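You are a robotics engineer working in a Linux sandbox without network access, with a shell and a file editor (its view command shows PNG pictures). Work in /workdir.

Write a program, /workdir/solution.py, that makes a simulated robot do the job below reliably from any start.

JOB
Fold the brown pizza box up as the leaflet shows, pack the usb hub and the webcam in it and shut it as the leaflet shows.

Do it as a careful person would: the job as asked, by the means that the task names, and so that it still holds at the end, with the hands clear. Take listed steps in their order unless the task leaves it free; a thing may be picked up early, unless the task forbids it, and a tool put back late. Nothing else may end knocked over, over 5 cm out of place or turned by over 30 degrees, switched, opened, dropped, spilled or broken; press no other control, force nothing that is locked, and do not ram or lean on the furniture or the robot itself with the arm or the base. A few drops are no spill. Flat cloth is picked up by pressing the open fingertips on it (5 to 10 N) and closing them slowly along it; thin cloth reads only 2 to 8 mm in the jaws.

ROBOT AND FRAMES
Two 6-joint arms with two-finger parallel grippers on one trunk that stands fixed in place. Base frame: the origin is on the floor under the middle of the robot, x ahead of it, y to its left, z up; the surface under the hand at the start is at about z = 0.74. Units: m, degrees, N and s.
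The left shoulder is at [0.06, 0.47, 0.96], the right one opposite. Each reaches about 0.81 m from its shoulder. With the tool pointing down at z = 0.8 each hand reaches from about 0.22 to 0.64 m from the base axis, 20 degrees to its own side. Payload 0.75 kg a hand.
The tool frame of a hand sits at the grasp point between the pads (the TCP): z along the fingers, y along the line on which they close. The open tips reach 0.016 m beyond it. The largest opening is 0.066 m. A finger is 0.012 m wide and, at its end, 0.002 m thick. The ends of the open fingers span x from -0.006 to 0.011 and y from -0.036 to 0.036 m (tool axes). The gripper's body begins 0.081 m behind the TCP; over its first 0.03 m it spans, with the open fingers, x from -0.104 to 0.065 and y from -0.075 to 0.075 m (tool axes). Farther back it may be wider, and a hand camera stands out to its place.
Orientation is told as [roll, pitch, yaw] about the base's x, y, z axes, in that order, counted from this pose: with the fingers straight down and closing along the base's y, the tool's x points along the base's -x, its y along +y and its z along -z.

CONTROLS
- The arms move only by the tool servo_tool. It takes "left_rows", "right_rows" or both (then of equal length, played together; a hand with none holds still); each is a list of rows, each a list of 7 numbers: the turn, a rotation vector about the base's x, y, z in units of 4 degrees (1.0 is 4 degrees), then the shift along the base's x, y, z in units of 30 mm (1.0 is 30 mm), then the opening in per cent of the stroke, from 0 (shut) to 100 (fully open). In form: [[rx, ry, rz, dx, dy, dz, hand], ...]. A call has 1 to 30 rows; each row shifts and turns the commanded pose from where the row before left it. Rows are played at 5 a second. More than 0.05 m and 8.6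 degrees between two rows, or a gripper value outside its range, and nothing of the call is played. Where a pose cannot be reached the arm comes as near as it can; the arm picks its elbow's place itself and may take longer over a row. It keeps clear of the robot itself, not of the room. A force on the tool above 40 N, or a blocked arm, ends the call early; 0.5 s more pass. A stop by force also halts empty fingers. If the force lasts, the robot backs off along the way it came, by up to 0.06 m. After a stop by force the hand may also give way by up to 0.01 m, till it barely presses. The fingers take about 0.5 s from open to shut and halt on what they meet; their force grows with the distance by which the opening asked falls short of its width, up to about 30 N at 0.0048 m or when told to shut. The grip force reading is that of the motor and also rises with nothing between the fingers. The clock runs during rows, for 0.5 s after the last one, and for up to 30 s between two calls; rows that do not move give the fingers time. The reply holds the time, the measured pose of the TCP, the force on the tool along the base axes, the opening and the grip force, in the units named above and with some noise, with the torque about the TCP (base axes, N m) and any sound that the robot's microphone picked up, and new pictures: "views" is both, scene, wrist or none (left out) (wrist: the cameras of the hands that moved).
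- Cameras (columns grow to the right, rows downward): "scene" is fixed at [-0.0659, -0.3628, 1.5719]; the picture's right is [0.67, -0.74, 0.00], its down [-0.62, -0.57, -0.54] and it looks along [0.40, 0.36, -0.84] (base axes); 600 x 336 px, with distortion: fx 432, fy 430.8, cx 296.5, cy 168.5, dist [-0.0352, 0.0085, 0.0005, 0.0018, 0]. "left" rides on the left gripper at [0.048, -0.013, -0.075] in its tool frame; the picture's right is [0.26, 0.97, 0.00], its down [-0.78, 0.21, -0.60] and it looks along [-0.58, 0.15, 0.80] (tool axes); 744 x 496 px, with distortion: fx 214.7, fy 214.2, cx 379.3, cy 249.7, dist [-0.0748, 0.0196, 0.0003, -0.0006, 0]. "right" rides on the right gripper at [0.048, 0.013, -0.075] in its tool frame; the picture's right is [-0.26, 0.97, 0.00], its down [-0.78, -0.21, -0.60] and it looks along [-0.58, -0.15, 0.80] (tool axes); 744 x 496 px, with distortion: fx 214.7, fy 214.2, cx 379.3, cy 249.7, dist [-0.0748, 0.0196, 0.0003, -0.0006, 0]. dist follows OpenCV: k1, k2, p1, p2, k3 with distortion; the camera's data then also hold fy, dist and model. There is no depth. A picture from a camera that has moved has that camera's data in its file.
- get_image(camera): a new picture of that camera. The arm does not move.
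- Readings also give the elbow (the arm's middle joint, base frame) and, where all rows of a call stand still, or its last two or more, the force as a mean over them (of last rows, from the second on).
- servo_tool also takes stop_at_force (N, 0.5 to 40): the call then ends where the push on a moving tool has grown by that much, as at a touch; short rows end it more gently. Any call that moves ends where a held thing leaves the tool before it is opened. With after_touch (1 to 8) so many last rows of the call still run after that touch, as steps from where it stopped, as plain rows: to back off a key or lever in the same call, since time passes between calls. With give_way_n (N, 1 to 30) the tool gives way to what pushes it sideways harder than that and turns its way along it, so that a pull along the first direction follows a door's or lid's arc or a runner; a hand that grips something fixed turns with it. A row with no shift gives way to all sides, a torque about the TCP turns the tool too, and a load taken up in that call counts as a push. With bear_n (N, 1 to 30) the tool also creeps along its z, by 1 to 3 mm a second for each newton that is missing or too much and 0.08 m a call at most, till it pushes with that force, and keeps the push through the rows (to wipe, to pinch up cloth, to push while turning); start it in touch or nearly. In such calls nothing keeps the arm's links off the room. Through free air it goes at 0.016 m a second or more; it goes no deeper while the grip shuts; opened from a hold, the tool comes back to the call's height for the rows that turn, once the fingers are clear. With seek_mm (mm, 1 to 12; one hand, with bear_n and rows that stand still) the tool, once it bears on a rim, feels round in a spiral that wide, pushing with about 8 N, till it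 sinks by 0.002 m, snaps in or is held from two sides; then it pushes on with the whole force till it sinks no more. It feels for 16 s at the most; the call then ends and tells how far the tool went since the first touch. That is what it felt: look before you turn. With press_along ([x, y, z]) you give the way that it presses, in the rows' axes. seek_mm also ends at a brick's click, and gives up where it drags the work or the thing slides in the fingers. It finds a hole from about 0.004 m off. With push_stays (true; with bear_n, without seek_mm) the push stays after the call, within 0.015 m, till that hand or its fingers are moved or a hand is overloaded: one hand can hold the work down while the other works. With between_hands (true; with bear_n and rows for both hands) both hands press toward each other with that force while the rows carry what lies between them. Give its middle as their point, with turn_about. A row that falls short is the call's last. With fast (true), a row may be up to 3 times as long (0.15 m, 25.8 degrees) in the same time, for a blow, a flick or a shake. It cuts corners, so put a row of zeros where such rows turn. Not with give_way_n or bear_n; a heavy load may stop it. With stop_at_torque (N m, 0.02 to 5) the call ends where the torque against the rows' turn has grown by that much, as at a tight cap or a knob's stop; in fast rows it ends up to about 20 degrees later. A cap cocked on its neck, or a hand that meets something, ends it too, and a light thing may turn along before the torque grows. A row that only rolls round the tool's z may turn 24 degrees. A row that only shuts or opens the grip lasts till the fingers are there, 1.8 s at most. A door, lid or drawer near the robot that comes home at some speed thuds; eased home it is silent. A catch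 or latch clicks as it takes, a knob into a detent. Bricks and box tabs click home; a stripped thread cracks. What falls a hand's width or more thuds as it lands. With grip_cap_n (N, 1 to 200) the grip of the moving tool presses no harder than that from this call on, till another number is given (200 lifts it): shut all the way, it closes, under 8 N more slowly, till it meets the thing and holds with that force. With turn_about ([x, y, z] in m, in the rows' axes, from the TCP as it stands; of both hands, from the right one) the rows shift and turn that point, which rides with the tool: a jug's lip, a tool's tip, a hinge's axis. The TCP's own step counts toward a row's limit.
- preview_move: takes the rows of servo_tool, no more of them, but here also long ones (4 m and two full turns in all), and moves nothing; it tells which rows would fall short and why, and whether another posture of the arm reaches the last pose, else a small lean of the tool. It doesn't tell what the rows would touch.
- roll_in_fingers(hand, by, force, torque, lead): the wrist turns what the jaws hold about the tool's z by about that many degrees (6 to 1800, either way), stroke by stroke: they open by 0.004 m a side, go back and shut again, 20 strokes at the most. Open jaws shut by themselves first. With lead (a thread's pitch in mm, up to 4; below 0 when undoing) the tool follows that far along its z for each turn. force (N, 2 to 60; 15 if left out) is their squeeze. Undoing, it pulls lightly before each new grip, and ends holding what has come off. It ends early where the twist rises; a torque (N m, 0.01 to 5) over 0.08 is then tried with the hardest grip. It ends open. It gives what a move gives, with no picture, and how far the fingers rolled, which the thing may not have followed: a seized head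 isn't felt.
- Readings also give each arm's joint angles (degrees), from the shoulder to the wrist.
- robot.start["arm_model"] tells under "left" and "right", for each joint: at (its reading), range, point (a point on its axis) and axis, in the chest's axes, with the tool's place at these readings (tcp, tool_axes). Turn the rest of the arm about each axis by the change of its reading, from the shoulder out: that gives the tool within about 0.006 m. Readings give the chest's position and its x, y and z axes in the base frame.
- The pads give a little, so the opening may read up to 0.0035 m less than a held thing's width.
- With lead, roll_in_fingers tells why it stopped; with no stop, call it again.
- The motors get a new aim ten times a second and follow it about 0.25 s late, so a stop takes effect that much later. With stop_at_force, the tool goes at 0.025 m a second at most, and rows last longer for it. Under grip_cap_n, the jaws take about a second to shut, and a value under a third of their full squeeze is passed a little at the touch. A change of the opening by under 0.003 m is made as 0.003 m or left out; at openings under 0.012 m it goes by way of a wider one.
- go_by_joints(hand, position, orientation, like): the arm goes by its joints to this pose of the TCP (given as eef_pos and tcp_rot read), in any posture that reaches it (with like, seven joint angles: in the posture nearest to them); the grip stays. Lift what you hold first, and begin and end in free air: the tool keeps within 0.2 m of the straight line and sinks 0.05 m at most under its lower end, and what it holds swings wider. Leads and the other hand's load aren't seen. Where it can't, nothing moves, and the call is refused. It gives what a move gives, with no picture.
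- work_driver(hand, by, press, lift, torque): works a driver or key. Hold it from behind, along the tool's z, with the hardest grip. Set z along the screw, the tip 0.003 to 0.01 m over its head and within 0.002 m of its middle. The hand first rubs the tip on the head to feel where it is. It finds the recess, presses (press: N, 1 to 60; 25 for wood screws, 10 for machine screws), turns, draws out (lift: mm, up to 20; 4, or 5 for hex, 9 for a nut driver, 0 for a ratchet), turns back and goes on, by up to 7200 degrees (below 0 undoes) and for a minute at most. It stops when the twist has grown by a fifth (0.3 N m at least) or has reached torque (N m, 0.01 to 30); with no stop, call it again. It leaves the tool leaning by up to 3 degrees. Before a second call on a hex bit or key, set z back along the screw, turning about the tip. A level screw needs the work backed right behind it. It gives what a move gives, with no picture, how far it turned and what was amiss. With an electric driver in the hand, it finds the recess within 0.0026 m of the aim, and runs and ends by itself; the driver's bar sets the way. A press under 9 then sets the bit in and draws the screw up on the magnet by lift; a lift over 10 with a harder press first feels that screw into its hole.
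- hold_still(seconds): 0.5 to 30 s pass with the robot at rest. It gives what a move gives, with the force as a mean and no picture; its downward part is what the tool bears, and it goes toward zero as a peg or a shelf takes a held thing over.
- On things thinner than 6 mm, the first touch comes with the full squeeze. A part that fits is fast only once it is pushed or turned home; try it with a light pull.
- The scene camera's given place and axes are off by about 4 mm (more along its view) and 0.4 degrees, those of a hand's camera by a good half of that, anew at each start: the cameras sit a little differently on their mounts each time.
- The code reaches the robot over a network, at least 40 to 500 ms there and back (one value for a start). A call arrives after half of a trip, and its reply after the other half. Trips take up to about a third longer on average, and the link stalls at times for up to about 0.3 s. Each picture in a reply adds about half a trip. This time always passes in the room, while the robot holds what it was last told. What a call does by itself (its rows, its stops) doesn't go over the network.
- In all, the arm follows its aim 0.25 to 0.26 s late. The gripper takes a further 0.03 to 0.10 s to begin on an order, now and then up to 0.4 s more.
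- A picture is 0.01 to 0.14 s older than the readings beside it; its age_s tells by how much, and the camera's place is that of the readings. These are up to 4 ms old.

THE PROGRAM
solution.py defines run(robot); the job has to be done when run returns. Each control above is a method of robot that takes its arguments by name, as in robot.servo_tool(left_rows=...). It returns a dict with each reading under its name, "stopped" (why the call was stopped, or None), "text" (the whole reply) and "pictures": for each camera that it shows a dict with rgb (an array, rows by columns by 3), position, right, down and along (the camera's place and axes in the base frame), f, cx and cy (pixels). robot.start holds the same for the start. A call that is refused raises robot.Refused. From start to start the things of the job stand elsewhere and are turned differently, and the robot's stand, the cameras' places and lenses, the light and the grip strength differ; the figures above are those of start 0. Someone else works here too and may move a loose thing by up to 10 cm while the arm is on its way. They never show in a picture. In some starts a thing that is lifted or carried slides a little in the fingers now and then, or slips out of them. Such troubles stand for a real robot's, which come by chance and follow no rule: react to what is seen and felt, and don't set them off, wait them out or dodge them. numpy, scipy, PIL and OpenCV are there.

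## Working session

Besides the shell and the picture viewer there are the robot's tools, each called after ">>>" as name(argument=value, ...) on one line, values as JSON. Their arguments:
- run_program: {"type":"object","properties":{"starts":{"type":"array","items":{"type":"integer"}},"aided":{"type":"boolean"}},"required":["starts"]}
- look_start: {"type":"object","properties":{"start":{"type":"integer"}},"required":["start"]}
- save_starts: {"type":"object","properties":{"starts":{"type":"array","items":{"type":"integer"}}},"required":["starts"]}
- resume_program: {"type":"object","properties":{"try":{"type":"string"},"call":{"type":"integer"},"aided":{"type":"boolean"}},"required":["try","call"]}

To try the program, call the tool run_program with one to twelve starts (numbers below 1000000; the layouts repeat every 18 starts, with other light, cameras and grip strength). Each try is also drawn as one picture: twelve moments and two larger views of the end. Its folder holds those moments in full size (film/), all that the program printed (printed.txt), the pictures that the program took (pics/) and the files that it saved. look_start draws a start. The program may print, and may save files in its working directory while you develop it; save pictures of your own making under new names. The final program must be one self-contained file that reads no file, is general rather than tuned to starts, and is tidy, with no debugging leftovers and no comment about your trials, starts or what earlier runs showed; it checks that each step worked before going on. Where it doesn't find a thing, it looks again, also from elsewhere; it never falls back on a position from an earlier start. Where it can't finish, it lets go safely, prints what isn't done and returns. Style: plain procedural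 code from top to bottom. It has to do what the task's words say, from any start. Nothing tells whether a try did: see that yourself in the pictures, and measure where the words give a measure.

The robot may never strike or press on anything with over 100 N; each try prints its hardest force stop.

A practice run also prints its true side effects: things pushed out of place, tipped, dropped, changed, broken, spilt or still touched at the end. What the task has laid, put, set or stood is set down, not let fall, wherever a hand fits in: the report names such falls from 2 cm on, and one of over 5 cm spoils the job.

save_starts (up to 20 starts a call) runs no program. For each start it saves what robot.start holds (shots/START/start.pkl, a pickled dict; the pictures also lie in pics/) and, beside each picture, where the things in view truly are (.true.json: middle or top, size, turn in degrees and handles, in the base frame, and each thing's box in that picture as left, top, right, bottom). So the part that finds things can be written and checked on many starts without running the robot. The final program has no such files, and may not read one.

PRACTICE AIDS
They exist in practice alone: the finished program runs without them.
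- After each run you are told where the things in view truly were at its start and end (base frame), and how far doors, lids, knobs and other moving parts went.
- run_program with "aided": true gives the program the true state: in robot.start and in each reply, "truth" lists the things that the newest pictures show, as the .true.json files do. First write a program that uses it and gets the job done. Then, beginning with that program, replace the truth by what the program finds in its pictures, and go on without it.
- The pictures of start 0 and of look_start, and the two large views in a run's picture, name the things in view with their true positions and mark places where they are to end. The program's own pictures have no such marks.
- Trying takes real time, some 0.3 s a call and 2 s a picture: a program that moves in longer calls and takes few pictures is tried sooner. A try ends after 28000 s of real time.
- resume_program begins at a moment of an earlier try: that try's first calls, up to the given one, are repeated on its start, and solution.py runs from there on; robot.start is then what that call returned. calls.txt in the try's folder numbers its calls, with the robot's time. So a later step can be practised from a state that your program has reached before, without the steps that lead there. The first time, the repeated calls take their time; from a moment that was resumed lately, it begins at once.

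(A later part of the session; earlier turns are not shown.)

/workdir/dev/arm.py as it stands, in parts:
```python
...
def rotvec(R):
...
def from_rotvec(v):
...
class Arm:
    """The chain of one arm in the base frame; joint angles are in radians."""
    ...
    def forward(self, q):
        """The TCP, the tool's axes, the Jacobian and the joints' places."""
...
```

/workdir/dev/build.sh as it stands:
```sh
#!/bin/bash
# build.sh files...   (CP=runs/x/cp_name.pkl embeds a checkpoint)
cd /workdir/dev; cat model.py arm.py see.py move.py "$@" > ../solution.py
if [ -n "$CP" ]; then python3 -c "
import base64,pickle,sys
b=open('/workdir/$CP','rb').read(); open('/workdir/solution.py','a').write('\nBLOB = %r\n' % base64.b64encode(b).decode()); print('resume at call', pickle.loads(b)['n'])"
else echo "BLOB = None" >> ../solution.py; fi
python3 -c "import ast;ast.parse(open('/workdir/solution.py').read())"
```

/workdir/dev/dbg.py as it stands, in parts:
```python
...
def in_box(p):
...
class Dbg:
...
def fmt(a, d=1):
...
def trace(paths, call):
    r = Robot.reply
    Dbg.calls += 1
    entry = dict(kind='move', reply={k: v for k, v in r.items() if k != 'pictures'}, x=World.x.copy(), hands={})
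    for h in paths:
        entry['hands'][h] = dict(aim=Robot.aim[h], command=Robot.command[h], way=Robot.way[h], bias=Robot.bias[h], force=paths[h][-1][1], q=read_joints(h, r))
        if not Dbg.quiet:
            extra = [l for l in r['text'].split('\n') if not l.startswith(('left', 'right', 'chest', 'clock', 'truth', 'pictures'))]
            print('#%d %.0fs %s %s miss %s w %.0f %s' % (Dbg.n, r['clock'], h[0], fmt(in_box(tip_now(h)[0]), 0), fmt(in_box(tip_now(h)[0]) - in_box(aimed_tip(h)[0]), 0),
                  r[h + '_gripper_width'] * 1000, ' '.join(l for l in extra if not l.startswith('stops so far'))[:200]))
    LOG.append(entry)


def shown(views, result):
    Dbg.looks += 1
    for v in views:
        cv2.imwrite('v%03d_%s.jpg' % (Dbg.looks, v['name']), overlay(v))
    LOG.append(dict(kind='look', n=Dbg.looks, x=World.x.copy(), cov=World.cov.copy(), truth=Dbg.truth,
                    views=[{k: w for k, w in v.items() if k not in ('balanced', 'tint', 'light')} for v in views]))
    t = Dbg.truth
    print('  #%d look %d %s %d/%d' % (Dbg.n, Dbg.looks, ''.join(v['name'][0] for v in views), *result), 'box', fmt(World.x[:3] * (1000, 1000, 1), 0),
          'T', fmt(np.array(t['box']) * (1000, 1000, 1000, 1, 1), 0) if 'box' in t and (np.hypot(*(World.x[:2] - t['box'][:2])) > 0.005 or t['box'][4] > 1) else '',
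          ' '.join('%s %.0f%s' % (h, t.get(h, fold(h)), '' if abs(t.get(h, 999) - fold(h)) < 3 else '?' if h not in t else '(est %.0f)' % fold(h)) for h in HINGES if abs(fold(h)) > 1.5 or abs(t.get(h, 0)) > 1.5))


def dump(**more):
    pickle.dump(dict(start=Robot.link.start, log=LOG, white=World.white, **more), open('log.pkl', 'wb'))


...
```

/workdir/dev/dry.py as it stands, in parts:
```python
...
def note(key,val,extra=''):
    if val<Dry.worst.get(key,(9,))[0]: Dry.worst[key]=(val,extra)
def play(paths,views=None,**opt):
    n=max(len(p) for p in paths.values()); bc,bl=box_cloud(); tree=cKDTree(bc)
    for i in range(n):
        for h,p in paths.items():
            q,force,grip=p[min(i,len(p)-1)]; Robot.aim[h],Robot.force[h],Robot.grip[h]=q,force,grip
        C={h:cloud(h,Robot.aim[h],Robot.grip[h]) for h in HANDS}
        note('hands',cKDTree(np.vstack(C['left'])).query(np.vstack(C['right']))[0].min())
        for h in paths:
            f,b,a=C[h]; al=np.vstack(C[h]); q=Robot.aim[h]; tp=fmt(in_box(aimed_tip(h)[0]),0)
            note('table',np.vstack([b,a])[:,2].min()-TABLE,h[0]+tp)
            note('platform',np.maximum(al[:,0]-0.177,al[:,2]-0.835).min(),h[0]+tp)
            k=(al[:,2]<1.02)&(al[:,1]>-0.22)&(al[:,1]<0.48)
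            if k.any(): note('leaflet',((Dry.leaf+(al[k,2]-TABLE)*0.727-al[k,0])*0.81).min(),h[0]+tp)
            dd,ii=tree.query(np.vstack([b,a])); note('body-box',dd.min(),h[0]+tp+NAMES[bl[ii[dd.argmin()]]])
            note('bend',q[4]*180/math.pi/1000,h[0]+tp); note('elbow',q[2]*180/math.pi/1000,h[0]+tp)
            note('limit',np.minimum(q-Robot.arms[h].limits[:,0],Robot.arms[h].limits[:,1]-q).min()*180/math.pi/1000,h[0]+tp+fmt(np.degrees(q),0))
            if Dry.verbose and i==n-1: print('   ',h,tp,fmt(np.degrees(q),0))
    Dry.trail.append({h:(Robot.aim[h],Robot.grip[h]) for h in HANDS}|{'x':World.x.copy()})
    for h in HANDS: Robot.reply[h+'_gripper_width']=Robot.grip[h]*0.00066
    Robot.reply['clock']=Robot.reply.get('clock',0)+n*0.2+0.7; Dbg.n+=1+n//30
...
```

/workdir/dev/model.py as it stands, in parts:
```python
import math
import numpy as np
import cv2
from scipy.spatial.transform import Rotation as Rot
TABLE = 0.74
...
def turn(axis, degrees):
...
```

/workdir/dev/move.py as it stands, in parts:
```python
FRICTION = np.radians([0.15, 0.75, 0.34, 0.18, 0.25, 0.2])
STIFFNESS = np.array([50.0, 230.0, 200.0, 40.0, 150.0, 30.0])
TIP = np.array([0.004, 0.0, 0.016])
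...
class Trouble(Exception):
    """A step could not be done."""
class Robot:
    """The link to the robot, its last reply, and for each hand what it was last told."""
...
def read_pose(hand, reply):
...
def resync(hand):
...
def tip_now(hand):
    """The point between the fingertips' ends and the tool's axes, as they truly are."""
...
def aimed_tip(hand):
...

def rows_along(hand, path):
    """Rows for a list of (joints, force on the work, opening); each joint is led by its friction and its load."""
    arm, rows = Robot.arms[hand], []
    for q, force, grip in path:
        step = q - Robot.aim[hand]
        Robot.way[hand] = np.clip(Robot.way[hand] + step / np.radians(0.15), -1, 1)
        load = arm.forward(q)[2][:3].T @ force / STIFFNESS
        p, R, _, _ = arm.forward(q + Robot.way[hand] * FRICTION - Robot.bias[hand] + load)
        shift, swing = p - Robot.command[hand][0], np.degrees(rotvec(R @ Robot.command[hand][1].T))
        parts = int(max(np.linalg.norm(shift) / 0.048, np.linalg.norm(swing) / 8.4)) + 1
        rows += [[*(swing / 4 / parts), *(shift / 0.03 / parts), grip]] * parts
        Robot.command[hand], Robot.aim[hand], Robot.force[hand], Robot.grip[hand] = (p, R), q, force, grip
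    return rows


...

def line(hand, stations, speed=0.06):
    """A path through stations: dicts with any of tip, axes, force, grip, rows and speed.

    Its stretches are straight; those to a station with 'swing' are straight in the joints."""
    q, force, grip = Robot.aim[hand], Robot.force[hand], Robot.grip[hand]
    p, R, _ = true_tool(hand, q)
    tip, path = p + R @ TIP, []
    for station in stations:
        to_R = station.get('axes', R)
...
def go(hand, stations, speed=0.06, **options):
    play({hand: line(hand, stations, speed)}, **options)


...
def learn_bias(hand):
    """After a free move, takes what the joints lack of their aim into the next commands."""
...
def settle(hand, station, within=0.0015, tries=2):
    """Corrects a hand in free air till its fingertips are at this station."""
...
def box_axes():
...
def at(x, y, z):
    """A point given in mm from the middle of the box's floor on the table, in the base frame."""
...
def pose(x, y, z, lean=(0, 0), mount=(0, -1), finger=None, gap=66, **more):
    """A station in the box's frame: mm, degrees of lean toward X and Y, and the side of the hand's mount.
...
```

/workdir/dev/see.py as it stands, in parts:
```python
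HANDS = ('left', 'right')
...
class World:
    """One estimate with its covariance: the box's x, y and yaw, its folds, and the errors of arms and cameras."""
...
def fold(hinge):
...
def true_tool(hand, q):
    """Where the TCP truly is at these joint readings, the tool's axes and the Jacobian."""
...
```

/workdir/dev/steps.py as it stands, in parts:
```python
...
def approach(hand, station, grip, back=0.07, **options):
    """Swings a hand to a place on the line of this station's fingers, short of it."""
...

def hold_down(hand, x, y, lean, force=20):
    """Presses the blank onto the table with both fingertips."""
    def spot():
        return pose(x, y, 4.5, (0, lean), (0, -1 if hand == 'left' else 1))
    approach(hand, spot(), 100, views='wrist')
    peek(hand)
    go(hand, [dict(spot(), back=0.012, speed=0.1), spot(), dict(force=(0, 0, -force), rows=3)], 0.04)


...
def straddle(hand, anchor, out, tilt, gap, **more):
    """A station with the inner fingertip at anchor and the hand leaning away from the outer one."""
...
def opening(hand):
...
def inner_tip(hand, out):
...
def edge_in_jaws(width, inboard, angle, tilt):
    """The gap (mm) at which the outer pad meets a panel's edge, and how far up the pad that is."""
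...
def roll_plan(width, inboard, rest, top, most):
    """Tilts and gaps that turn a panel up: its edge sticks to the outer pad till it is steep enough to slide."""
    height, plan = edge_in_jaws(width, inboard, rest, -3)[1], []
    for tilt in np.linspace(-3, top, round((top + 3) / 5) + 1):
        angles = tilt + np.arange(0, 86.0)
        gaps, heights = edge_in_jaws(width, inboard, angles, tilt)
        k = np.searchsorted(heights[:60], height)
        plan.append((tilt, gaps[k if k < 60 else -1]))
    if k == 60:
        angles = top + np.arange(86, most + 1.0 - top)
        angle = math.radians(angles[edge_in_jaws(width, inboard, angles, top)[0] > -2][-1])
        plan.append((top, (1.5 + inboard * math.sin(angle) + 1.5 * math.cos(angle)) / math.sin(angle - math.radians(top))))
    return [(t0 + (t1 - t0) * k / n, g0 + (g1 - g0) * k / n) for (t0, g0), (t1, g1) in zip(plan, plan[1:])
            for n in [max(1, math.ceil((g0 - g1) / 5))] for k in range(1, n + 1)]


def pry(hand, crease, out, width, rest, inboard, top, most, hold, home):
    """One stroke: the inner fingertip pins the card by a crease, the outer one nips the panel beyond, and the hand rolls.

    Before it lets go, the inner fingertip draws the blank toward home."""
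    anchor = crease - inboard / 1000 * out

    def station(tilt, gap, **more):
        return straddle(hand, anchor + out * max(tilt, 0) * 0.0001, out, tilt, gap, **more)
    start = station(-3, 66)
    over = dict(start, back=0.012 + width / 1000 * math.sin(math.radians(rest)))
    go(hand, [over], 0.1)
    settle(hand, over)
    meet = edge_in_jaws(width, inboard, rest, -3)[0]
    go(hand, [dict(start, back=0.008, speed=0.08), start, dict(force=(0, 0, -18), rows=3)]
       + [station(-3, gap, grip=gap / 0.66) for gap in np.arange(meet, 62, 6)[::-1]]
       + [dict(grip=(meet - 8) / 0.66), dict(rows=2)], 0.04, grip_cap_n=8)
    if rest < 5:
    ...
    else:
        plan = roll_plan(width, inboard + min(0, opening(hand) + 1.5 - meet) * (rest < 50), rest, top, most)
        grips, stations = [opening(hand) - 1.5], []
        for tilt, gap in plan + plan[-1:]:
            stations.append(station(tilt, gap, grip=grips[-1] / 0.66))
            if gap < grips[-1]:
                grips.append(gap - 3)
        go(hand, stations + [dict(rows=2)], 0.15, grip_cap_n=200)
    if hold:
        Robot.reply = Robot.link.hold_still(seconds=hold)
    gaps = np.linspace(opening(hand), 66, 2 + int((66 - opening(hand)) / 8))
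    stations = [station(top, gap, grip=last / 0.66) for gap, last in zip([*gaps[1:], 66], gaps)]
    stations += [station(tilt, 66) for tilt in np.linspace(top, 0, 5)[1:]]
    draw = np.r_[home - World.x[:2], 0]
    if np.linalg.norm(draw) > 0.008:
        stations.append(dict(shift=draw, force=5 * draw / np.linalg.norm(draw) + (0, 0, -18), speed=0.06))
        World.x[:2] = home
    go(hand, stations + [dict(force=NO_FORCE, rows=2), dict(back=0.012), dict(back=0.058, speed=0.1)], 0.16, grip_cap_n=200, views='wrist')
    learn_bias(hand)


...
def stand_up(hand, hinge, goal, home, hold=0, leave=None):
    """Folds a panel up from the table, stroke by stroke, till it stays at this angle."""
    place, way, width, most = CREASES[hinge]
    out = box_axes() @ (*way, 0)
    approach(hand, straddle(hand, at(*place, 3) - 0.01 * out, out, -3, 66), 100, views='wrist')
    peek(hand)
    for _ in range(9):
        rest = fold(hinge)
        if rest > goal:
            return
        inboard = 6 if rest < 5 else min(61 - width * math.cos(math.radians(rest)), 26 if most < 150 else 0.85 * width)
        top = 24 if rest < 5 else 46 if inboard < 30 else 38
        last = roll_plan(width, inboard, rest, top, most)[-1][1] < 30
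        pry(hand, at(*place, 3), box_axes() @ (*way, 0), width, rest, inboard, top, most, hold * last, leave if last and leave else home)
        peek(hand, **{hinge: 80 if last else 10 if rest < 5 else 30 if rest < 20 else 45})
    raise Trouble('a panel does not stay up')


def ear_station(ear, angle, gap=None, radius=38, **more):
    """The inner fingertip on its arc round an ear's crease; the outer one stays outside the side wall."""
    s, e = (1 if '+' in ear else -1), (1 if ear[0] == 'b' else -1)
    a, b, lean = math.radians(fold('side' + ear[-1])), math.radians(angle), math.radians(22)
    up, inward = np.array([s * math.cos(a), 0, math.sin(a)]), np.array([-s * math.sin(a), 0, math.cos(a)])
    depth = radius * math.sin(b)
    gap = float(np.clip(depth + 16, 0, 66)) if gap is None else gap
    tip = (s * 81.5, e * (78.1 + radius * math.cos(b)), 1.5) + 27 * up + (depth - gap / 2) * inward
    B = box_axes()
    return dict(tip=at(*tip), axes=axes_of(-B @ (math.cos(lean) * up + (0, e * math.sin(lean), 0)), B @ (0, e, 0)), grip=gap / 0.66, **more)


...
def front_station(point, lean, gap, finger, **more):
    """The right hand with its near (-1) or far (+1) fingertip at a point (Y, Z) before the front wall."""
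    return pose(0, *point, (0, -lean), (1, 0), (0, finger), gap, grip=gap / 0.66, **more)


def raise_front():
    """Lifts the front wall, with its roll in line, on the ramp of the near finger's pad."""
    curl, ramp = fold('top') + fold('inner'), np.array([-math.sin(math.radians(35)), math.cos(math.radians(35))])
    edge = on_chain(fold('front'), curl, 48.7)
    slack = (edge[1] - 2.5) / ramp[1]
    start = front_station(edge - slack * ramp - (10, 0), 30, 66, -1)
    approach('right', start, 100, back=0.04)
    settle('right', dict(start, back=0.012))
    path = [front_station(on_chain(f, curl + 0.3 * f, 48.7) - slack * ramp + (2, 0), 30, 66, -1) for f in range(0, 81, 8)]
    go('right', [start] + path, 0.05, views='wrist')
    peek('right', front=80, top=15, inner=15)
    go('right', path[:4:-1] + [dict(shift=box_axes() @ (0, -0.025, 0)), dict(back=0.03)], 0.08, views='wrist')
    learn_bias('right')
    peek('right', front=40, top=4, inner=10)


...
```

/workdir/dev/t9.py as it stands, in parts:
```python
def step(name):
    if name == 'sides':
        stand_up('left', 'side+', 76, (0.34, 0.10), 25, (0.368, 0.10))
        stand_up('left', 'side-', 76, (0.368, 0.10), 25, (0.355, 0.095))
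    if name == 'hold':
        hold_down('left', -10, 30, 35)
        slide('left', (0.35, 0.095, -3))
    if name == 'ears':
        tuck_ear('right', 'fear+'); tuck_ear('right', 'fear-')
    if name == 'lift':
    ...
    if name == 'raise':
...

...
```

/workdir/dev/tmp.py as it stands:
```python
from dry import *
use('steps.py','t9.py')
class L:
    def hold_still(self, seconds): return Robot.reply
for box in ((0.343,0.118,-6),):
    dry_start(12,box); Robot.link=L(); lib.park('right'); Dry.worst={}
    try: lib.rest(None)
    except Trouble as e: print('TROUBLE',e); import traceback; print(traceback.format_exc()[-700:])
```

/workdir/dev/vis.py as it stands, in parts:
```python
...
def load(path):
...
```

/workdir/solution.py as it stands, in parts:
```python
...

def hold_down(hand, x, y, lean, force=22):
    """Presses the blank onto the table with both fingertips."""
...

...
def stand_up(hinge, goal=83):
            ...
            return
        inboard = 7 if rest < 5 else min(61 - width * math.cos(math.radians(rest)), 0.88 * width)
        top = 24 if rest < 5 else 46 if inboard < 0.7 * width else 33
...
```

```bash
cd /workdir/dev && python3 - <<'EOF'
s=open('dry.py').read()
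s=s.replace("note('hands',cKDTree(np.vstack(C['left'])).query(np.vstack(C['right']))[0].min())",
"AL,AR=np.vstack(C['left']),np.vstack(C['right']); dd,ii=cKDTree(AL).query(AR); note('hands',dd.min(),'at'+fmt(in_box(AR[dd.argmin()]),0)+' '+list(paths)[0][0]+fmt(in_box(aimed_tip(list(paths)[0])[0]),0))")
open('dry.py','w').write(s)
s=open('steps.py').read()
s=s.replace("a, b, lean = math.radians(fold('side' + ear[-1])), math.radians(angle), math.radians(22)","a, b, lean = math.radians(87), math.radians(angle), math.radians(25)")
s=s.replace("np.clip(depth + 16, 0, 66)","np.clip(depth + 20, 0, 66)")
open('steps.py','w').write(s)
EOF
python3 tmp.py
```

```text
sides    hands 114 table 20 platform 7 [l(-109 35 13)] leaflet 10 [l(90 35 3)] body-box 11 [l(-54 41 9)side+] bend 28 elbow 61 limit 12 calls 35
hold     hands 191 table 39 platform 36 leaflet 99 body-box 25 bend 29 elbow 109 limit 37 calls 38
ears     hands 30 table 77 platform 6 [r(-105 -109 27)] leaflet 46 body-box 34 bend 19 elbow 50 limit 11 calls 46
lift     hands 51 table 68 platform 28 leaflet 93 body-box 28 bend 29 elbow 48 limit 9 calls 51
raise    hands 5 [at(-2 -11 166) r(-0 -36 114)] table 64 platform 94 leaflet 98 body-box 75 bend 25 elbow 75 limit 32 calls 55
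roll     hands 1 [at(-3 -7 164) r(-0 -79 65)] table 95 platform 98 leaflet 108 body-box 29 bend 27 elbow 49 limit 12 calls 62
```

```bash
cd /workdir/dev && python3 - <<'EOF'
s=open('steps.py').read()
s=s.replace("return pose(0, *point, (0, -lean), (1, 0), (0, finger)","return pose(10, *point, (0, -lean), (1, 0), (0, finger)")
s=s.replace("(10, 0), 30, 66, -1)","(10, 0), 30, 46, -1)").replace("(2, 0), 30, 66, -1)","(2, 0), 30, 46, -1)").replace("approach('right', start, 100, back=0.04)","approach('right', start, start['grip'], back=0.04)")
s=s.replace("approach(hand, spot(), 100, views='wrist')","approach(hand, spot(), 80, views='wrist')").replace("lean, force=20)","lean, force=22)")
open('steps.py','w').write(s)
s=open('t9.py').read()
s=s.replace("hold_down('left', -10, 30, 35)","hold_down('left', -25, 45, 35)").replace("(0.35, 0.095, -3)","(0.355, 0.095, -3)")
open('t9.py','w').write(s)
EOF
python3 tmp.py; cd ..; sed -i "s/^STEPS = .*/STEPS = 'sides hold'/" dev/t9.py; CP=runs/014_start12/cp_a.pkl dev/build.sh dbg.py tb.py steps.py t9.py
```

```text
sides    hands 114 table 20 platform 7 [l(-109 35 13)] leaflet 10 [l(90 35 3)] body-box 11 [l(-54 41 9)side+] bend 28 elbow 61 limit 12 calls 35
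hold     hands 192 table 39 platform 40 leaflet 115 body-box 25 bend 29 elbow 110 limit 39 calls 38
ears     hands 18 table 77 platform 6 [r(-105 -109 27)] leaflet 42 body-box 34 bend 19 elbow 48 limit 10 calls 46
lift     hands 64 table 68 platform 32 leaflet 89 body-box 28 bend 29 elbow 47 limit 8 calls 51
raise    hands 38 table 59 platform 104 leaflet 83 body-box 74 bend 26 elbow 74 limit 31 calls 55
roll     hands 16 table 95 platform 113 leaflet 96 body-box 29 bend 29 elbow 45 limit 10 calls 62
resume at call 7
```

>>> resume_program(try="runs/014_start12", call=7, aided=true)

```text
start 12: the program ran to its end; ended at 104 s after 23 calls; force stops 1, the hardest at 40 N; side effects: kit is still touched; picture: runs/023_start12/film.png
truly, at the start (base frame, m): brown pizza box middle [0.358, 0.087, 0.741], turned -5.0 degrees; usb hub middle [0.35, -0.286, 0.748], turned -26.0 degrees; brown pizza box inside top [0.358, 0.088, 0.743], turned -5.0 degrees; webcam middle [0.286, -0.18, 0.749], turned -42.0 degrees; brown pizza box front wall middle [0.349, -0.02, 0.741], turned to -0.0 degrees (shut 90.0, open 0.0); brown pizza box left side middle [0.251, 0.096, 0.741], turned to -0.0 degrees (shut 90.0, open 0.0); brown pizza box wall top middle [0.346, -0.049, 0.741], turned to -0.0 degrees (shut 90.0, open 0.0); brown pizza box right side middle [0.465, 0.077, 0.741], turned to -0.0 degrees (shut 90.0, open 0.0); brown pizza box left front ear middle [0.242, -0.011, 0.741], turned to -0.0 degrees (shut 90.0, open 0.0); brown pizza box inner wall middle [0.344, -0.077, 0.741], turned to -0.0 degrees (shut 90.0, open 0.0); brown pizza box back wall middle [0.368, 0.194, 0.741], turned to -0.0 degrees (shut 90.0, open 0.0); brown pizza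 box right front ear middle [0.455, -0.03, 0.741], turned to -0.0 degrees (shut 90.0, open 0.0); brown pizza box left back ear middle [0.261, 0.202, 0.741], turned to 0.0 degrees (shut 90.0, open 0.0); brown pizza box right back ear middle [0.474, 0.184, 0.741], turned to 0.0 degrees (shut 90.0, open 0.0); hard disk middle [0.405, -0.398, 0.789], turned -90.0 degrees; leaflet middle [0.625, 0.015, 0.873], turned -89.0 degrees
truly, at the end (base frame, m): brown pizza box middle [0.331, 0.103, 0.741], turned -4.0 degrees; usb hub middle [0.35, -0.286, 0.748], turned -26.0 degrees; brown pizza box inside top [0.331, 0.105, 0.743], turned -4.0 degrees; webcam middle [0.286, -0.18, 0.749], turned -42.0 degrees; brown pizza box right side middle [0.425, 0.097, 0.764], turned to 61.5 degrees (shut 90.0, open 0.0); brown pizza box right back ear middle [0.431, 0.204, 0.764], turned to 0.3 degrees (shut 90.0, open 0.0); brown pizza box back wall middle [0.338, 0.21, 0.742], turned to 0.0 degrees (shut 90.0, open 0.0); brown pizza box right front ear middle [0.418, -0.01, 0.764], turned to 0.2 degrees (shut 90.0, open 0.0); brown pizza box front wall middle [0.324, -0.004, 0.742], turned to 0.8 degrees (shut 90.0, open 0.0); brown pizza box right lid wing middle [0.441, 0.309, 0.742], turned to 0.0 degrees (shut 90.0, open 0.0); brown pizza box wall top middle [0.322, -0.033, 0.742], turned to -0.1 degrees (shut 90.0, open 0.0); brown pizza box lid middle [0.344, 0.312, 0.742], turned to -0.0 degrees (shut 90.0, open 0.0); brown pizza box left side middle [0.224, 0.11, 0.742], turned to 0.4 degrees (shut 90.0, open 0.0); brown pizza box inner wall middle [0.321, -0.061, 0.743], turned to -0.1 degrees (shut 90.0, open 0.0); brown pizza box left back ear middle [0.231, 0.217,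 0.742], turned to 0.2 degrees (shut 90.0, open 0.0); leaflet middle [0.625, 0.015, 0.873], turned -89.0 degrees
truly, parts that move: brown pizza box front wall turns from 90 (shut) to 0 (open) degrees: -0 at the start, -0 to 0.8 on the way, 0.8 at the end; brown pizza box left side turns from 90 (shut) to 0 (open) degrees: -0 at the start, -0 to 0.4 on the way, 0.4 at the end; brown pizza box wall top turns from 90 (shut) to 0 (open) degrees: -0 at the start, -0.1 to -0 on the way, -0.1 at the end; brown pizza box right side turns from 90 (shut) to 0 (open) degrees: -0 at the start, -0 to 106.1 on the way, 61.5 at the end; brown pizza box left front ear turns from 90 (shut) to 0 (open) degrees: -0 at the start, -0 to 0.4 on the way, 0.4 at the end; brown pizza box inner wall turns from 90 (shut) to 0 (open) degrees: -0 at the start, -0.1 to -0 on the way, -0.1 at the end; brown pizza box back wall turns from 90 (shut) to 0 (open) degrees: -0 at the start, -0 to 0.2 on the way, 0 at the end; brown pizza box right front ear turns from 90 (shut) to 0 (open) degrees: -0 at the start, -0 to 0.3 on the way, 0.2 at the end
  #8 look 7 l 128/433 box (344 118 -6) T  
  #13 look 8 l 118/419 box (337 107 -6) T  side+ 8
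  #18 look 9 l 129/435 box (332 110 -5) T  side+ 26
  #24 look 10 l 126/427 box (327 105 -4) T  side+ 36
TROUBLE a move was cut short: stopped in row 18 (left hand): the force on the tool passed its limit at 40 N (the readings are from after the stop); the commanded pose is now the measured one
```

```bash
cd /workdir/dev && cat > rd.py <<'EOF'
"""rd.py run [first] : the moves of a run, in the box's frame."""
from lib import *
import sys
d = pickle.load(open(glob.glob('/workdir/runs/%s_*/log.pkl' % sys.argv[1])[0], 'rb'))
st = d['start'] if 'arm_model' in d['start'] else pickle.load(open('/workdir/shots/12/start.pkl', 'rb'))
Robot.arms = {h: Arm(d.get('first', st), h) for h in HANDS}
lo, hi = (int(sys.argv[2]) if len(sys.argv) > 2 else 0), (int(sys.argv[3]) if len(sys.argv) > 3 else 999)
for k, e in enumerate(d['log']):
    k = e.get('call', k)
    if not lo <= k <= hi: continue
    World.x = e['x']
    if e['kind'] == 'look':
        print('   look', e['n'], fmt(World.x[:3] * (1000, 1000, 1), 0), {k: round(v) for k, v in e['truth'].items() if k != 'box' and abs(v) > 2}); continue
    r = e['reply']
    for h, s in e['hands'].items():
        p, R, _ = true_tool(h, s['q']); p2, R2, _ = true_tool(h, s['aim']); z = box_axes().T @ R[:, 2]
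        print(k, '%.0fs' % r['clock'], h[0], fmt(in_box(p + R @ TIP), 0), 'miss', fmt((p + R @ TIP - p2 - R2 @ TIP) @ box_axes() * 1000, 0), 'lean', fmt(np.degrees(np.arctan2(-z[:2], -z[2])), 0),
              'w %.0f gf %.0f' % (r[h + '_gripper_width'] * 1000, r[h + '_gripper_force']), 'F', fmt(r[h + '_contact_force'], 0), 'cmd', fmt(s['force'], 0), 'STOP' if r['stopped'] else '')
EOF
sed -i "s/entry = dict(kind='move', /entry = dict(kind='move', call=Dbg.n, /; s/LOG.append(dict(kind='look', /LOG.append(dict(kind='look', call=Dbg.n, /; s/pickle.dump(dict(start=Robot.link.start, /pickle.dump(dict(first={k: Dbg.start[k] for k in ('arm_model', 'chest position', 'chest axes')}, start={}, /" dbg.py; python3 rd.py 023; tail -4 ../runs/023_start12/calls.txt | cut -c1-200
```

```text
0 21s l (110 33 69) miss (2 -2 -3) lean (3 -0) w 66 gf 0 F (-9 8 0) cmd (0 0 0) 
   look 7 (344 118 -6) {}
2 23s l (109 35 16) miss (0 -1 3) lean (3 0) w 66 gf 0 F (2 -2 3) cmd (0 0 0) 
3 24s l (109 36 13) miss (0 1 -1) lean (3 0) w 66 gf 0 F (-0 -1 3) cmd (0 0 0) 
4 31s l (103 37 1) miss (-1 2 -0) lean (3 0) w 53 gf 8 F (7 -5 15) cmd (0 0 -18) 
5 34s l (98 38 14) miss (-4 3 -0) lean (-23 2) w 50 gf 5 F (8 -6 12) cmd (0 0 -18) 
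6 38s l (107 34 69) miss (-2 -1 -4) lean (0 -0) w 66 gf 0 F (-1 1 -5) cmd (0 0 0) 
   look 8 (337 107 -6) {'side+': 8}
8 40s l (107 35 25) miss (2 -0 4) lean (2 -0) w 66 gf 0 F (2 -2 3) cmd (0 0 0) 
9 40s l (105 35 20) miss (0 -0 -0) lean (3 0) w 66 gf 0 F (1 -2 3) cmd (0 0 0) 
10 44s l (103 37 1) miss (2 2 0) lean (3 0) w 56 gf 7 F (10 -6 14) cmd (0 0 -18) 
11 47s l (89 38 22) miss (-5 3 0) lean (-43 2) w 51 gf 5 F (5 -3 25) cmd (0 0 -18) 
12 51s l (103 39 69) miss (-1 3 -4) lean (1 -0) w 66 gf 0 F (-0 0 -6) cmd (0 0 0) 
   look 9 (332 110 -5) {'side+': 26}
14 52s l (101 33 40) miss (1 -2 4) lean (3 0) w 66 gf 0 F (1 -2 4) cmd (0 0 0) 
15 53s l (100 34 34) miss (-1 -1 -2) lean (3 -0) w 66 gf 0 F (-4 4 3) cmd (0 0 0) 
16 54s l (101 36 34) miss (-0 1 -2) lean (3 -0) w 66 gf 0 F (5 -5 -4) cmd (0 0 0) 
17 57s l (96 38 2) miss (1 3 0) lean (3 -0) w 52 gf 2 F (12 -9 11) cmd (0 0 -18) 
18 60s l (81 39 19) miss (-5 4 0) lean (-43 2) w 44 gf 0 F (6 -3 20) cmd (0 0 -18) 
19 65s l (100 36 74) miss (1 1 1) lean (0 -0) w 66 gf 0 F (-0 0 -5) cmd (0 0 0) 
   look 10 (327 105 -4) {'side+': 36}
21 66s l (98 34 47) miss (2 -1 3) lean (2 0) w 66 gf 0 F (1 -2 3) cmd (0 0 0) 
22 67s l (96 35 43) miss (-1 0 -0) lean (3 -0) w 66 gf 0 F (0 1 2) cmd (0 0 0) 
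23 71s l (91 36 2) miss (0 1 0) lean (3 0) w 50 gf 3 F (9 -6 15) cmd (0 0 -18) 
24 75s l (72 36 15) miss (-6 1 -1) lean (-43 2) w 31 gf 0 F (6 -2 22) cmd (0 0 -18) 
25 104s l (60 37 2) miss (-35 1 -71) lean (2 -1) w 66 gf 0 F (9 -8 1) cmd (0 0 0) STOP
27 71.1 s servo_tool
28 74.6 s servo_tool
29 100.1 s hold_still
30 104.2 s servo_tool
```

```bash
cd /workdir && cat > dev/t10.py <<'EOF'

def snap(out, hinge, hand='left'):
    t = Dbg.truth; tip, R = tip_now(hand); o = R[:, 1] * np.sign(R[:, 1] @ out)
    B = turn((0, 0, 1), t['box'][3]); c = np.array([*t['box'][:2], TABLE])
    i = B.T @ (inner_tip(hand, out) - c) * 1000; u = B.T @ (inner_tip(hand, out) + o * opening(hand) / 1000 - c) * 1000
    print('  tilt %.1f w %.1f gf %.1f' % (math.degrees(math.asin(o[2])), opening(hand), Robot.reply[hand + '_gripper_force']), 'in', fmt(i[::2]), 'out', fmt(u[::2]),
          'box', fmt(np.array(t['box']) * (1000, 1000, 1000, 1, 1), 0), hinge, t.get(hinge), 'F', fmt(Robot.reply[hand + '_contact_force'], 0))

def rest(robot):
    Dbg.quiet = True
    hinge = 'side+'; out = box_axes() @ (1, 0, 0); anchor = at(81.5 - 15, 35, 3)
    start = straddle('left', anchor, out, -3, 66)
    go('left', [dict(start, back=0.035)], 0.1)
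    settle('left', dict(start, back=0.035))
    go('left', [start, dict(force=(0, 0, -18), rows=3)], 0.04, views='wrist'); snap(out, hinge)
    for t, g in ((-3, 60), (-3, 56), (-3, 52), (-3, 48), (10, 44), (20, 40), (30, 34), (40, 26), (46, 18), (46, 10)):
        go('left', [straddle('left', anchor, out, t, g + 2, grip=g / 0.66), dict(rows=1)], 0.1, views='wrist'); snap(out, hinge)
EOF
CP=runs/023_start12/cp_18.pkl dev/build.sh dbg.py tb.py steps.py t10.py
```

```text
resume at call 18
```

>>> resume_program(try="runs/023_start12", call=18, aided=true)

```text
start 12: the program ran to its end; ended at 64 s after 11 calls; force stops 0; side effects: kit is still touched; kit right side is still touched; picture: runs/024_start12/film.png
truly, at the start (base frame, m): brown pizza box middle [0.358, 0.087, 0.741], turned -5.0 degrees; usb hub middle [0.35, -0.286, 0.748], turned -26.0 degrees; brown pizza box inside top [0.358, 0.088, 0.743], turned -5.0 degrees; webcam middle [0.286, -0.18, 0.749], turned -42.0 degrees; brown pizza box front wall middle [0.349, -0.02, 0.741], turned to -0.0 degrees (shut 90.0, open 0.0); brown pizza box left side middle [0.251, 0.096, 0.741], turned to -0.0 degrees (shut 90.0, open 0.0); brown pizza box wall top middle [0.346, -0.049, 0.741], turned to -0.0 degrees (shut 90.0, open 0.0); brown pizza box right side middle [0.465, 0.077, 0.741], turned to -0.0 degrees (shut 90.0, open 0.0); brown pizza box left front ear middle [0.242, -0.011, 0.741], turned to -0.0 degrees (shut 90.0, open 0.0); brown pizza box inner wall middle [0.344, -0.077, 0.741], turned to -0.0 degrees (shut 90.0, open 0.0); brown pizza box back wall middle [0.368, 0.194, 0.741], turned to -0.0 degrees (shut 90.0, open 0.0); brown pizza box right front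 ear middle [0.455, -0.03, 0.741], turned to -0.0 degrees (shut 90.0, open 0.0); brown pizza box left back ear middle [0.261, 0.202, 0.741], turned to 0.0 degrees (shut 90.0, open 0.0); brown pizza box right back ear middle [0.474, 0.184, 0.741], turned to 0.0 degrees (shut 90.0, open 0.0); hard disk middle [0.405, -0.398, 0.789], turned -90.0 degrees; leaflet middle [0.625, 0.015, 0.873], turned -89.0 degrees
truly, at the end (base frame, m): brown pizza box middle [0.317, 0.115, 0.741], turned -4.0 degrees; usb hub middle [0.35, -0.286, 0.748], turned -26.0 degrees; brown pizza box inside top [0.318, 0.117, 0.743], turned -4.0 degrees; webcam middle [0.286, -0.18, 0.749], turned -42.0 degrees; brown pizza box right side middle [0.407, 0.109, 0.766], turned to 72.0 degrees (shut 90.0, open 0.0); brown pizza box right back ear middle [0.414, 0.215, 0.766], turned to 0.3 degrees (shut 90.0, open 0.0); brown pizza box back wall middle [0.325, 0.222, 0.742], turned to 0.1 degrees (shut 90.0, open 0.0); brown pizza box right front ear middle [0.399, 0.002, 0.766], turned to 0.2 degrees (shut 90.0, open 0.0); brown pizza box front wall middle [0.31, 0.008, 0.742], turned to 0.1 degrees (shut 90.0, open 0.0); brown pizza box right lid wing middle [0.429, 0.32, 0.742], turned to 0.0 degrees (shut 90.0, open 0.0); brown pizza box wall top middle [0.308, -0.021, 0.742], turned to -0.1 degrees (shut 90.0, open 0.0); brown pizza box lid middle [0.332, 0.324, 0.742], turned to -0.1 degrees (shut 90.0, open 0.0); brown pizza box left side middle [0.211, 0.123, 0.742], turned to 0.3 degrees (shut 90.0, open 0.0); brown pizza box left back ear middle [0.218, 0.229, 0.742], turned to 0.2 degrees (shut 90.0, open 0.0); brown pizza box inner wall middle [0.306, -0.049, 0.742], turned to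 -0.0 degrees (shut 90.0, open 0.0); brown pizza box left front ear middle [0.203, 0.015, 0.742], turned to 0.3 degrees (shut 90.0, open 0.0)
truly, parts that move: brown pizza box front wall turns from 90 (shut) to 0 (open) degrees: -0 at the start, -0 to 0.5 on the way, 0.1 at the end; brown pizza box left side turns from 90 (shut) to 0 (open) degrees: -0 at the start, -0 to 0.4 on the way, 0.3 at the end; brown pizza box wall top turns from 90 (shut) to 0 (open) degrees: -0 at the start, -0.1 to -0 on the way, -0.1 at the end; brown pizza box right side turns from 90 (shut) to 0 (open) degrees: -0 at the start, -0 to 72 on the way, 72 at the end; brown pizza box left front ear turns from 90 (shut) to 0 (open) degrees: -0 at the start, -0 to 0.3 on the way, 0.3 at the end; brown pizza box inner wall turns from 90 (shut) to 0 (open) degrees: -0 at the start, -0 to -0 on the way, -0 at the end; brown pizza box back wall turns from 90 (shut) to 0 (open) degrees: -0 at the start, -0 to 0.2 on the way, 0.1 at the end; brown pizza box right front ear turns from 90 (shut) to 0 (open) degrees: -0 at the start, -0 to 0.3 on the way, 0.2 at the end
  tilt -2.7 w 65.3 gf 0.0 in (66.9 2.9) out (132.1 -0.1) box (332 110 741 -5 0) side+ 26.2 F (6 -6 26)
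  tilt -2.5 w 60.6 gf 0.0 in (67.9 2.9) out (128.5 0.3) box (333 110 741 -6 0) side+ 26.2 F (13 -9 12)
  tilt -2.7 w 55.7 gf 0.6 in (67.6 2.8) out (123.2 0.2) box (334 110 741 -6 0) side+ 26.2 F (14 -10 11)
  tilt -2.8 w 53.1 gf 4.0 in (68.9 2.7) out (122.0 0.1) box (332 111 741 -5 0) side+ 27.6 F (12 -9 12)
  tilt -3.0 w 49.6 gf 4.3 in (70.9 2.9) out (120.4 0.3) box (330 112 741 -5 0) side+ 30.3 F (12 -8 12)
  tilt 9.5 w 44.1 gf 0.1 in (72.9 3.4) out (116.3 10.7) box (327 113 741 -4 0) side+ 48.1 F (10 -8 11)
  tilt 18.8 w 40.3 gf 0.4 in (76.1 3.5) out (114.2 16.5) box (323 114 741 -4 0) side+ 58.4 F (10 -7 12)
TROUBLE a move was cut short: stopped in row 3 (left hand): the held thing left the tool; the commanded pose is now the measured one
```

```bash
cd /workdir && python3 - <<'EOF'
s=open('dev/move.py').read()
i=s.index('def rows_along('); j=s.index('def line(')
s=s[:i]+'''def commands_along(hand, path):
    """Poses to command for a list of (joints, force on the work, opening); each joint is led by its friction and its load."""
    arm, poses = Robot.arms[hand], []
    for q, force, grip in path:
        Robot.way[hand] = np.clip(Robot.way[hand] + (q - Robot.aim[hand]) / np.radians(0.15), -1, 1)
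        load = arm.forward(q)[2][:3].T @ force / STIFFNESS
        poses.append((*arm.forward(q + Robot.way[hand] * FRICTION - Robot.bias[hand] + load)[:2], grip))
        Robot.aim[hand], Robot.force[hand], Robot.grip[hand] = q, force, grip
    return poses


def row_to(hand, p, R, grip):
    """The row that takes the commanded pose toward this one, as far as one row may."""
    shift, swing = p - Robot.command[hand][0], rotvec(R @ Robot.command[hand][1].T)
    share = 1 / max(1, np.linalg.norm(shift) / 0.048, np.linalg.norm(swing) / 0.147)
    Robot.command[hand] = Robot.command[hand][0] + share * shift, from_rotvec(share * swing) @ Robot.command[hand][1]
    return [float(v) for v in (*np.degrees(share * swing) / 4, *share * shift / 0.03, grip)]


def play(hand, path, views=None, **options):
    """Plays a path. It goes on where only the card has left the jaws; any other stop is trouble."""
    poses = commands_along(hand, path)
    while poses:
        count = math.ceil(len(poses) / math.ceil(len(poses) / 30))
        call = {hand + '_rows': [row_to(hand, *target) for target in poses[:count]]}
        if views and count == len(poses):
            call['views'] = views
        Robot.reply = Robot.link.servo_tool(**call, **options)
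        trace({hand: path}, call)
        stop = Robot.reply['stopped'] or ''
        if 'left the tool' in stop:
            Robot.command[hand] = read_pose(hand, Robot.reply)
            count = max(1, min(int(re.search(r'row (\\d+)', stop)[1]) - 1, len(poses) - 1))
        elif stop or 'out of reach' in Robot.reply['text']:
            resync(hand)
            raise Trouble('a move was cut short: %s' % (stop or 'out of reach'))
        poses = poses[count:]


'''+s[j:]
s=s.replace("play({hand: line(hand, stations, speed)}, **options)","play(hand, line(hand, stations, speed), **options)")
open('dev/move.py','w').write(s)
s=open('dev/model.py').read(); s=s.replace("import math\n","import math\nimport re\n",1); open('dev/model.py','w').write(s)
s=open('dev/dry.py').read(); s=s.replace("def play(paths,views=None,**opt):\n","def play(hand,path,views=None,**opt):\n    paths={hand:path}\n"); open('dev/dry.py','w').write(s)
s=open('dev/steps.py').read()
s=s.replace('''        k = np.searchsorted(heights[:60], height)
        plan.append((tilt, gaps[k if k < 60 else -1]))
    if k == 60:''','''        k = np.searchsorted(heights[:62], height)
        plan.append((tilt, gaps[k if k < 62 else -1]))
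    if k > 52:''')
i=s.index("    start = station(-3, 66)"); j=s.index("    if hold:")
s=s[:i]+'''    start, meet = station(-3, 66), edge_in_jaws(width, inboard, rest, -3)[0]
    stations = [dict(start, back=0.012 + width / 1000 * math.sin(math.radians(rest)), speed=0.1)]
    if rest < 5:
        go(hand, stations)
        settle(hand, stations.pop())
    stations += [dict(start, back=0.008, speed=0.08), dict(start, speed=0.04), dict(force=(0, 0, -18), rows=3)]
    stations += [station(-3, gap, grip=gap / 0.66) for gap in np.arange(meet, 62, 6)[::-1]]
    if rest < 5:
        go(hand, stations + [dict(grip=(meet - 8) / 0.66), dict(rows=2)], grip_cap_n=8)
        go(hand, [station(tilt, opening(hand)) for tilt in np.linspace(0, top, 7)] + [dict(rows=2)], 0.12)
    else:
        plan, grip = roll_plan(width, inboard, rest, top, most), meet - 4
        stations.append(dict(grip=grip / 0.66))
        for tilt, gap in plan + plan[-1:]:
            stations.append(station(tilt, gap, grip=grip / 0.66))
            grip = gap - 4.5 if gap - 4.5 < grip - 3 else grip
        go(hand, stations + [dict(rows=2)], 0.15, grip_cap_n=200)
'''+s[j:]
s=s.replace("stations = [station(top, gap, grip=last / 0.66) for","stations = [station(top, gap, grip=last / 0.66, force=(0, 0, -12)) for")
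s=s.replace("force=5 * draw / np.linalg.norm(draw) + (0, 0, -18)","force=4 * draw / np.linalg.norm(draw) + (0, 0, -12)")
s=s.replace("0.16, grip_cap_n=200, views='wrist')\n    learn_bias(hand)\n","0.16, grip_cap_n=200, views='wrist')\n")
s=s.replace("inboard = 6 if rest < 5","inboard = 7 if rest < 5").replace("last = roll_plan(width, inboard, rest, top, most)[-1][1] < 30","last = rest > 55")
s=s.replace("else 30 if rest < 20 else 45})","else 30 if rest < 20 else 45 if rest < 35 else 68})")
open('dev/steps.py','w').write(s)
EOF
cd dev; python3 tmp.py; cd ..;  CP=runs/014_start12/cp_a.pkl dev/build.sh dbg.py tb.py steps.py t9.py
```

```text
sides    hands 114 table 22 platform 8 [l(-108 35 13)] leaflet 11 [l(88 35 3)] body-box 11 [l(-55 41 10)side+] bend 28 elbow 61 limit 13 calls 29
hold     hands 191 table 39 platform 41 leaflet 115 body-box 25 bend 29 elbow 110 limit 39 calls 32
resume at call 7
```

>>> resume_program(try="runs/014_start12", call=7, aided=true)

```text
start 12: the program ran to its end; ended at 133 s after 25 calls; force stops 0; side effects: none; picture: runs/025_start12/film.png
truly, at the start (base frame, m): brown pizza box middle [0.358, 0.087, 0.741], turned -5.0 degrees; usb hub middle [0.35, -0.286, 0.748], turned -26.0 degrees; brown pizza box inside top [0.358, 0.088, 0.743], turned -5.0 degrees; webcam middle [0.286, -0.18, 0.749], turned -42.0 degrees; brown pizza box front wall middle [0.349, -0.02, 0.741], turned to -0.0 degrees (shut 90.0, open 0.0); brown pizza box left side middle [0.251, 0.096, 0.741], turned to -0.0 degrees (shut 90.0, open 0.0); brown pizza box wall top middle [0.346, -0.049, 0.741], turned to -0.0 degrees (shut 90.0, open 0.0); brown pizza box right side middle [0.465, 0.077, 0.741], turned to -0.0 degrees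 (shut 90.0, open 0.0); brown pizza box left front ear middle [0.242, -0.011, 0.741], turned to -0.0 degrees (shut 90.0, open 0.0); brown pizza box inner wall middle [0.344, -0.077, 0.741], turned to -0.0 degrees (shut 90.0, open 0.0); brown pizza box back wall middle [0.368, 0.194, 0.741], turned to -0.0 degrees (shut 90.0, open 0.0); brown pizza box right front ear middle [0.455, -0.03, 0.741], turned to -0.0 degrees (shut 90.0, open 0.0); brown pizza box left back ear middle [0.261, 0.202, 0.741], turned to 0.0 degrees (shut 90.0, open 0.0); brown pizza box right back ear middle [0.474, 0.184, 0.741], turned to 0.0 degrees (shut 90.0, open 0.0); hard disk middle [0.405, -0.398, 0.789], turned -90.0 degrees; leaflet middle [0.625, 0.015, 0.873], turned -89.0 degrees
truly, at the end (base frame, m): brown pizza box middle [0.361, 0.097, 0.741], turned 3.0 degrees; usb hub middle [0.35, -0.286, 0.748], turned -26.0 degrees; brown pizza box inside top [0.361, 0.099, 0.743], turned 3.0 degrees; webcam middle [0.286, -0.18, 0.749], turned -42.0 degrees; brown pizza box left side middle [0.254, 0.093, 0.742], turned to 0.5 degrees (shut 90.0, open 0.0); brown pizza box left back ear middle [0.249, 0.199, 0.742], turned to 0.2 degrees (shut 90.0, open 0.0); brown pizza box back wall middle [0.356, 0.205, 0.741], turned to 0.0 degrees (shut 90.0, open 0.0); brown pizza box left front ear middle [0.259, -0.015, 0.742], turned to 0.3 degrees (shut 90.0, open 0.0); brown pizza box front wall middle [0.366, -0.01, 0.742], turned to 0.2 degrees (shut 90.0, open 0.0); brown pizza box right side middle [0.445, 0.101, 0.767], turned to 83.3 degrees (shut 90.0, open 0.0); brown pizza box wall top middle [0.367, -0.039, 0.742], turned to -0.2 degrees (shut 90.0, open 0.0); brown pizza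 box right back ear middle [0.44, 0.208, 0.767], turned to 0.7 degrees (shut 90.0, open 0.0); brown pizza box lid middle [0.352, 0.307, 0.741], turned to -0.0 degrees (shut 90.0, open 0.0); brown pizza box inner wall middle [0.368, -0.067, 0.742], turned to -0.1 degrees (shut 90.0, open 0.0); brown pizza box right front ear middle [0.45, -0.006, 0.767], turned to 0.5 degrees (shut 90.0, open 0.0); hard disk middle [0.405, -0.398, 0.789], turned -90.0 degrees
truly, parts that move: brown pizza box front wall turns from 90 (shut) to 0 (open) degrees: -0 at the start, -0 to 0.5 on the way, 0.2 at the end; brown pizza box left side turns from 90 (shut) to 0 (open) degrees: -0 at the start, -0 to 0.5 on the way, 0.5 at the end; brown pizza box wall top turns from 90 (shut) to 0 (open) degrees: -0 at the start, -0.2 to -0 on the way, -0.2 at the end; brown pizza box right side turns from 90 (shut) to 0 (open) degrees: -0 at the start, -0 to 140.3 on the way, 83.3 at the end; brown pizza box left front ear turns from 90 (shut) to 0 (open) degrees: -0 at the start, -0 to 0.4 on the way, 0.3 at the end; brown pizza box inner wall turns from 90 (shut) to 0 (open) degrees: -0 at the start, -0.1 to -0 on the way, -0.1 at the end; brown pizza box back wall turns from 90 (shut) to 0 (open) degrees: -0 at the start, -0 to 0.3 on the way, 0 at the end; brown pizza box right front ear turns from 90 (shut) to 0 (open) degrees: -0 at the start, -11.9 to 0.5 on the way, 0.5 at the end
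  #8 look 7 l 128/433 box (344 118 -6) T  
  #14 look 8 l 116/419 box (335 103 -6) T  side+ 8
  #16 look 9 l 118/429 box (331 104 -5) T  side+ 8
  #18 look 10 l 121/431 box (334 101 -3) T  side+ 9
  #20 look 11 l 121/427 box (325 103 -3) T  side+ 22
  #22 look 12 l 123/427 box (331 101 -1) T  side+ 35
  #24 look 13 l 107/439 box (334 99 0) T  side+ 70
  #27 look 14 l 101/443 box (361 97 3) T  side+ 83
  #28 look 15 l 160/517 box (361 96 3) T  side+ 83
TROUBLE a move was cut short: out of reach
```

```bash
cd /workdir/dev && python3 rd.py 025 9 20 | cut -c1-150; python3 rd.py 025 28 40; python3 - <<'EOF'
import pickle
d=pickle.load(open('/workdir/runs/025_start12/log.pkl','rb'))
e=[e for e in d['log'] if e['kind']=='move'][-1]
print([l for l in e['reply']['text'].split('\n') if 'reach' in l or 'left_joint' in l])
import numpy as np
print(np.degrees(e['hands']['left']['aim']))
EOF
```

```text
9 23s l (109 35 17) miss (1 -0 3) lean (3 0) w 66 gf 0 F (2 -2 3) cmd (0 0 0) 
10 24s l (107 35 11) miss (-1 0 -3) lean (3 0) w 66 gf 0 F (-5 4 2) cmd (0 0 0) 
11 25s l (107 37 11) miss (-2 2 -2) lean (4 -0) w 66 gf 0 F (-3 2 -4) cmd (0 0 0) 
12 28s l (102 36 1) miss (-2 1 -0) lean (3 0) w 54 gf 9 F (1 -1 13) cmd (0 0 -18) 
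13 30s l (97 36 14) miss (-4 1 -0) lean (-23 2) w 52 gf 6 F (9 -7 11) cmd (0 0 -18) 
14 34s l (108 32 73) miss (1 -3 -0) lean (-0 0) w 66 gf 0 F (-0 -1 -5) cmd (0 0 0) 
   look 8 (335 103 -6) {'side+': 8}
15 40s l (87 35 21) miss (-8 0 -1) lean (-43 3) w 50 gf 0 F (7 -5 19) cmd (0 0 -18) 
16 44s l (106 33 72) miss (2 -2 -1) lean (-0 0) w 66 gf 0 F (-1 0 -6) cmd (0 0 0) 
   look 9 (331 104 -5) {'side+': 8}
17 50s l (86 35 22) miss (-8 -0 -0) lean (-43 3) w 51 gf 0 F (7 -5 20) cmd (0 0 -18) 
18 54s l (105 34 73) miss (1 -1 -0) lean (-0 0) w 66 gf 0 F (-0 -0 -5) cmd (0 0 0) 
   look 10 (334 101 -3) {'side+': 9}
19 60s l (87 37 22) miss (-7 2 -1) lean (-43 3) w 50 gf 3 F (6 -3 22) cmd (0 0 -18) 
20 64s l (105 33 73) miss (1 -2 0) lean (-0 0) w 66 gf 0 F (0 0 -6) cmd (0 0 0) 
   look 11 (325 103 -3) {'side+': 22}
28 128s l (-107 31 76) miss (1 -4 5) lean (-3 2) w 66 gf 0 F (5 -8 -2) cmd (0 0 0) 
   look 15 (361 96 3) {'side+': 83}
29 130s l (-109 36 15) miss (-1 1 1) lean (-3 1) w 66 gf 0 F (2 -1 3) cmd (0 0 0) 
30 130s l (-109 39 12) miss (-1 4 -2) lean (-3 -1) w 66 gf 0 F (-3 6 2) cmd (0 0 0) 
31 131s l (-108 34 12) miss (-0 -1 -1) lean (-3 0) w 66 gf 0 F (-0 -1 -4) cmd (0 0 0) 
32 132s l (-108 34 5) miss (-4 -1 4) lean (-3 0) w 66 gf 0 F (-2 5 3) cmd (0 0 -18) 
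['left_joint angles: [62.7, 29.9, 0.0, 109.4, -3.2, 39.0, -23.4]', "left hand out of reach, approached as far as the arm can: row 4 (row 4: the arm would meet the robot's body; short by 0.007 m and 1.0 degrees)"]
[ 62.15353218  30.5547903  109.12252626  -3.46882981  38.62624069
 -23.41612865]
```

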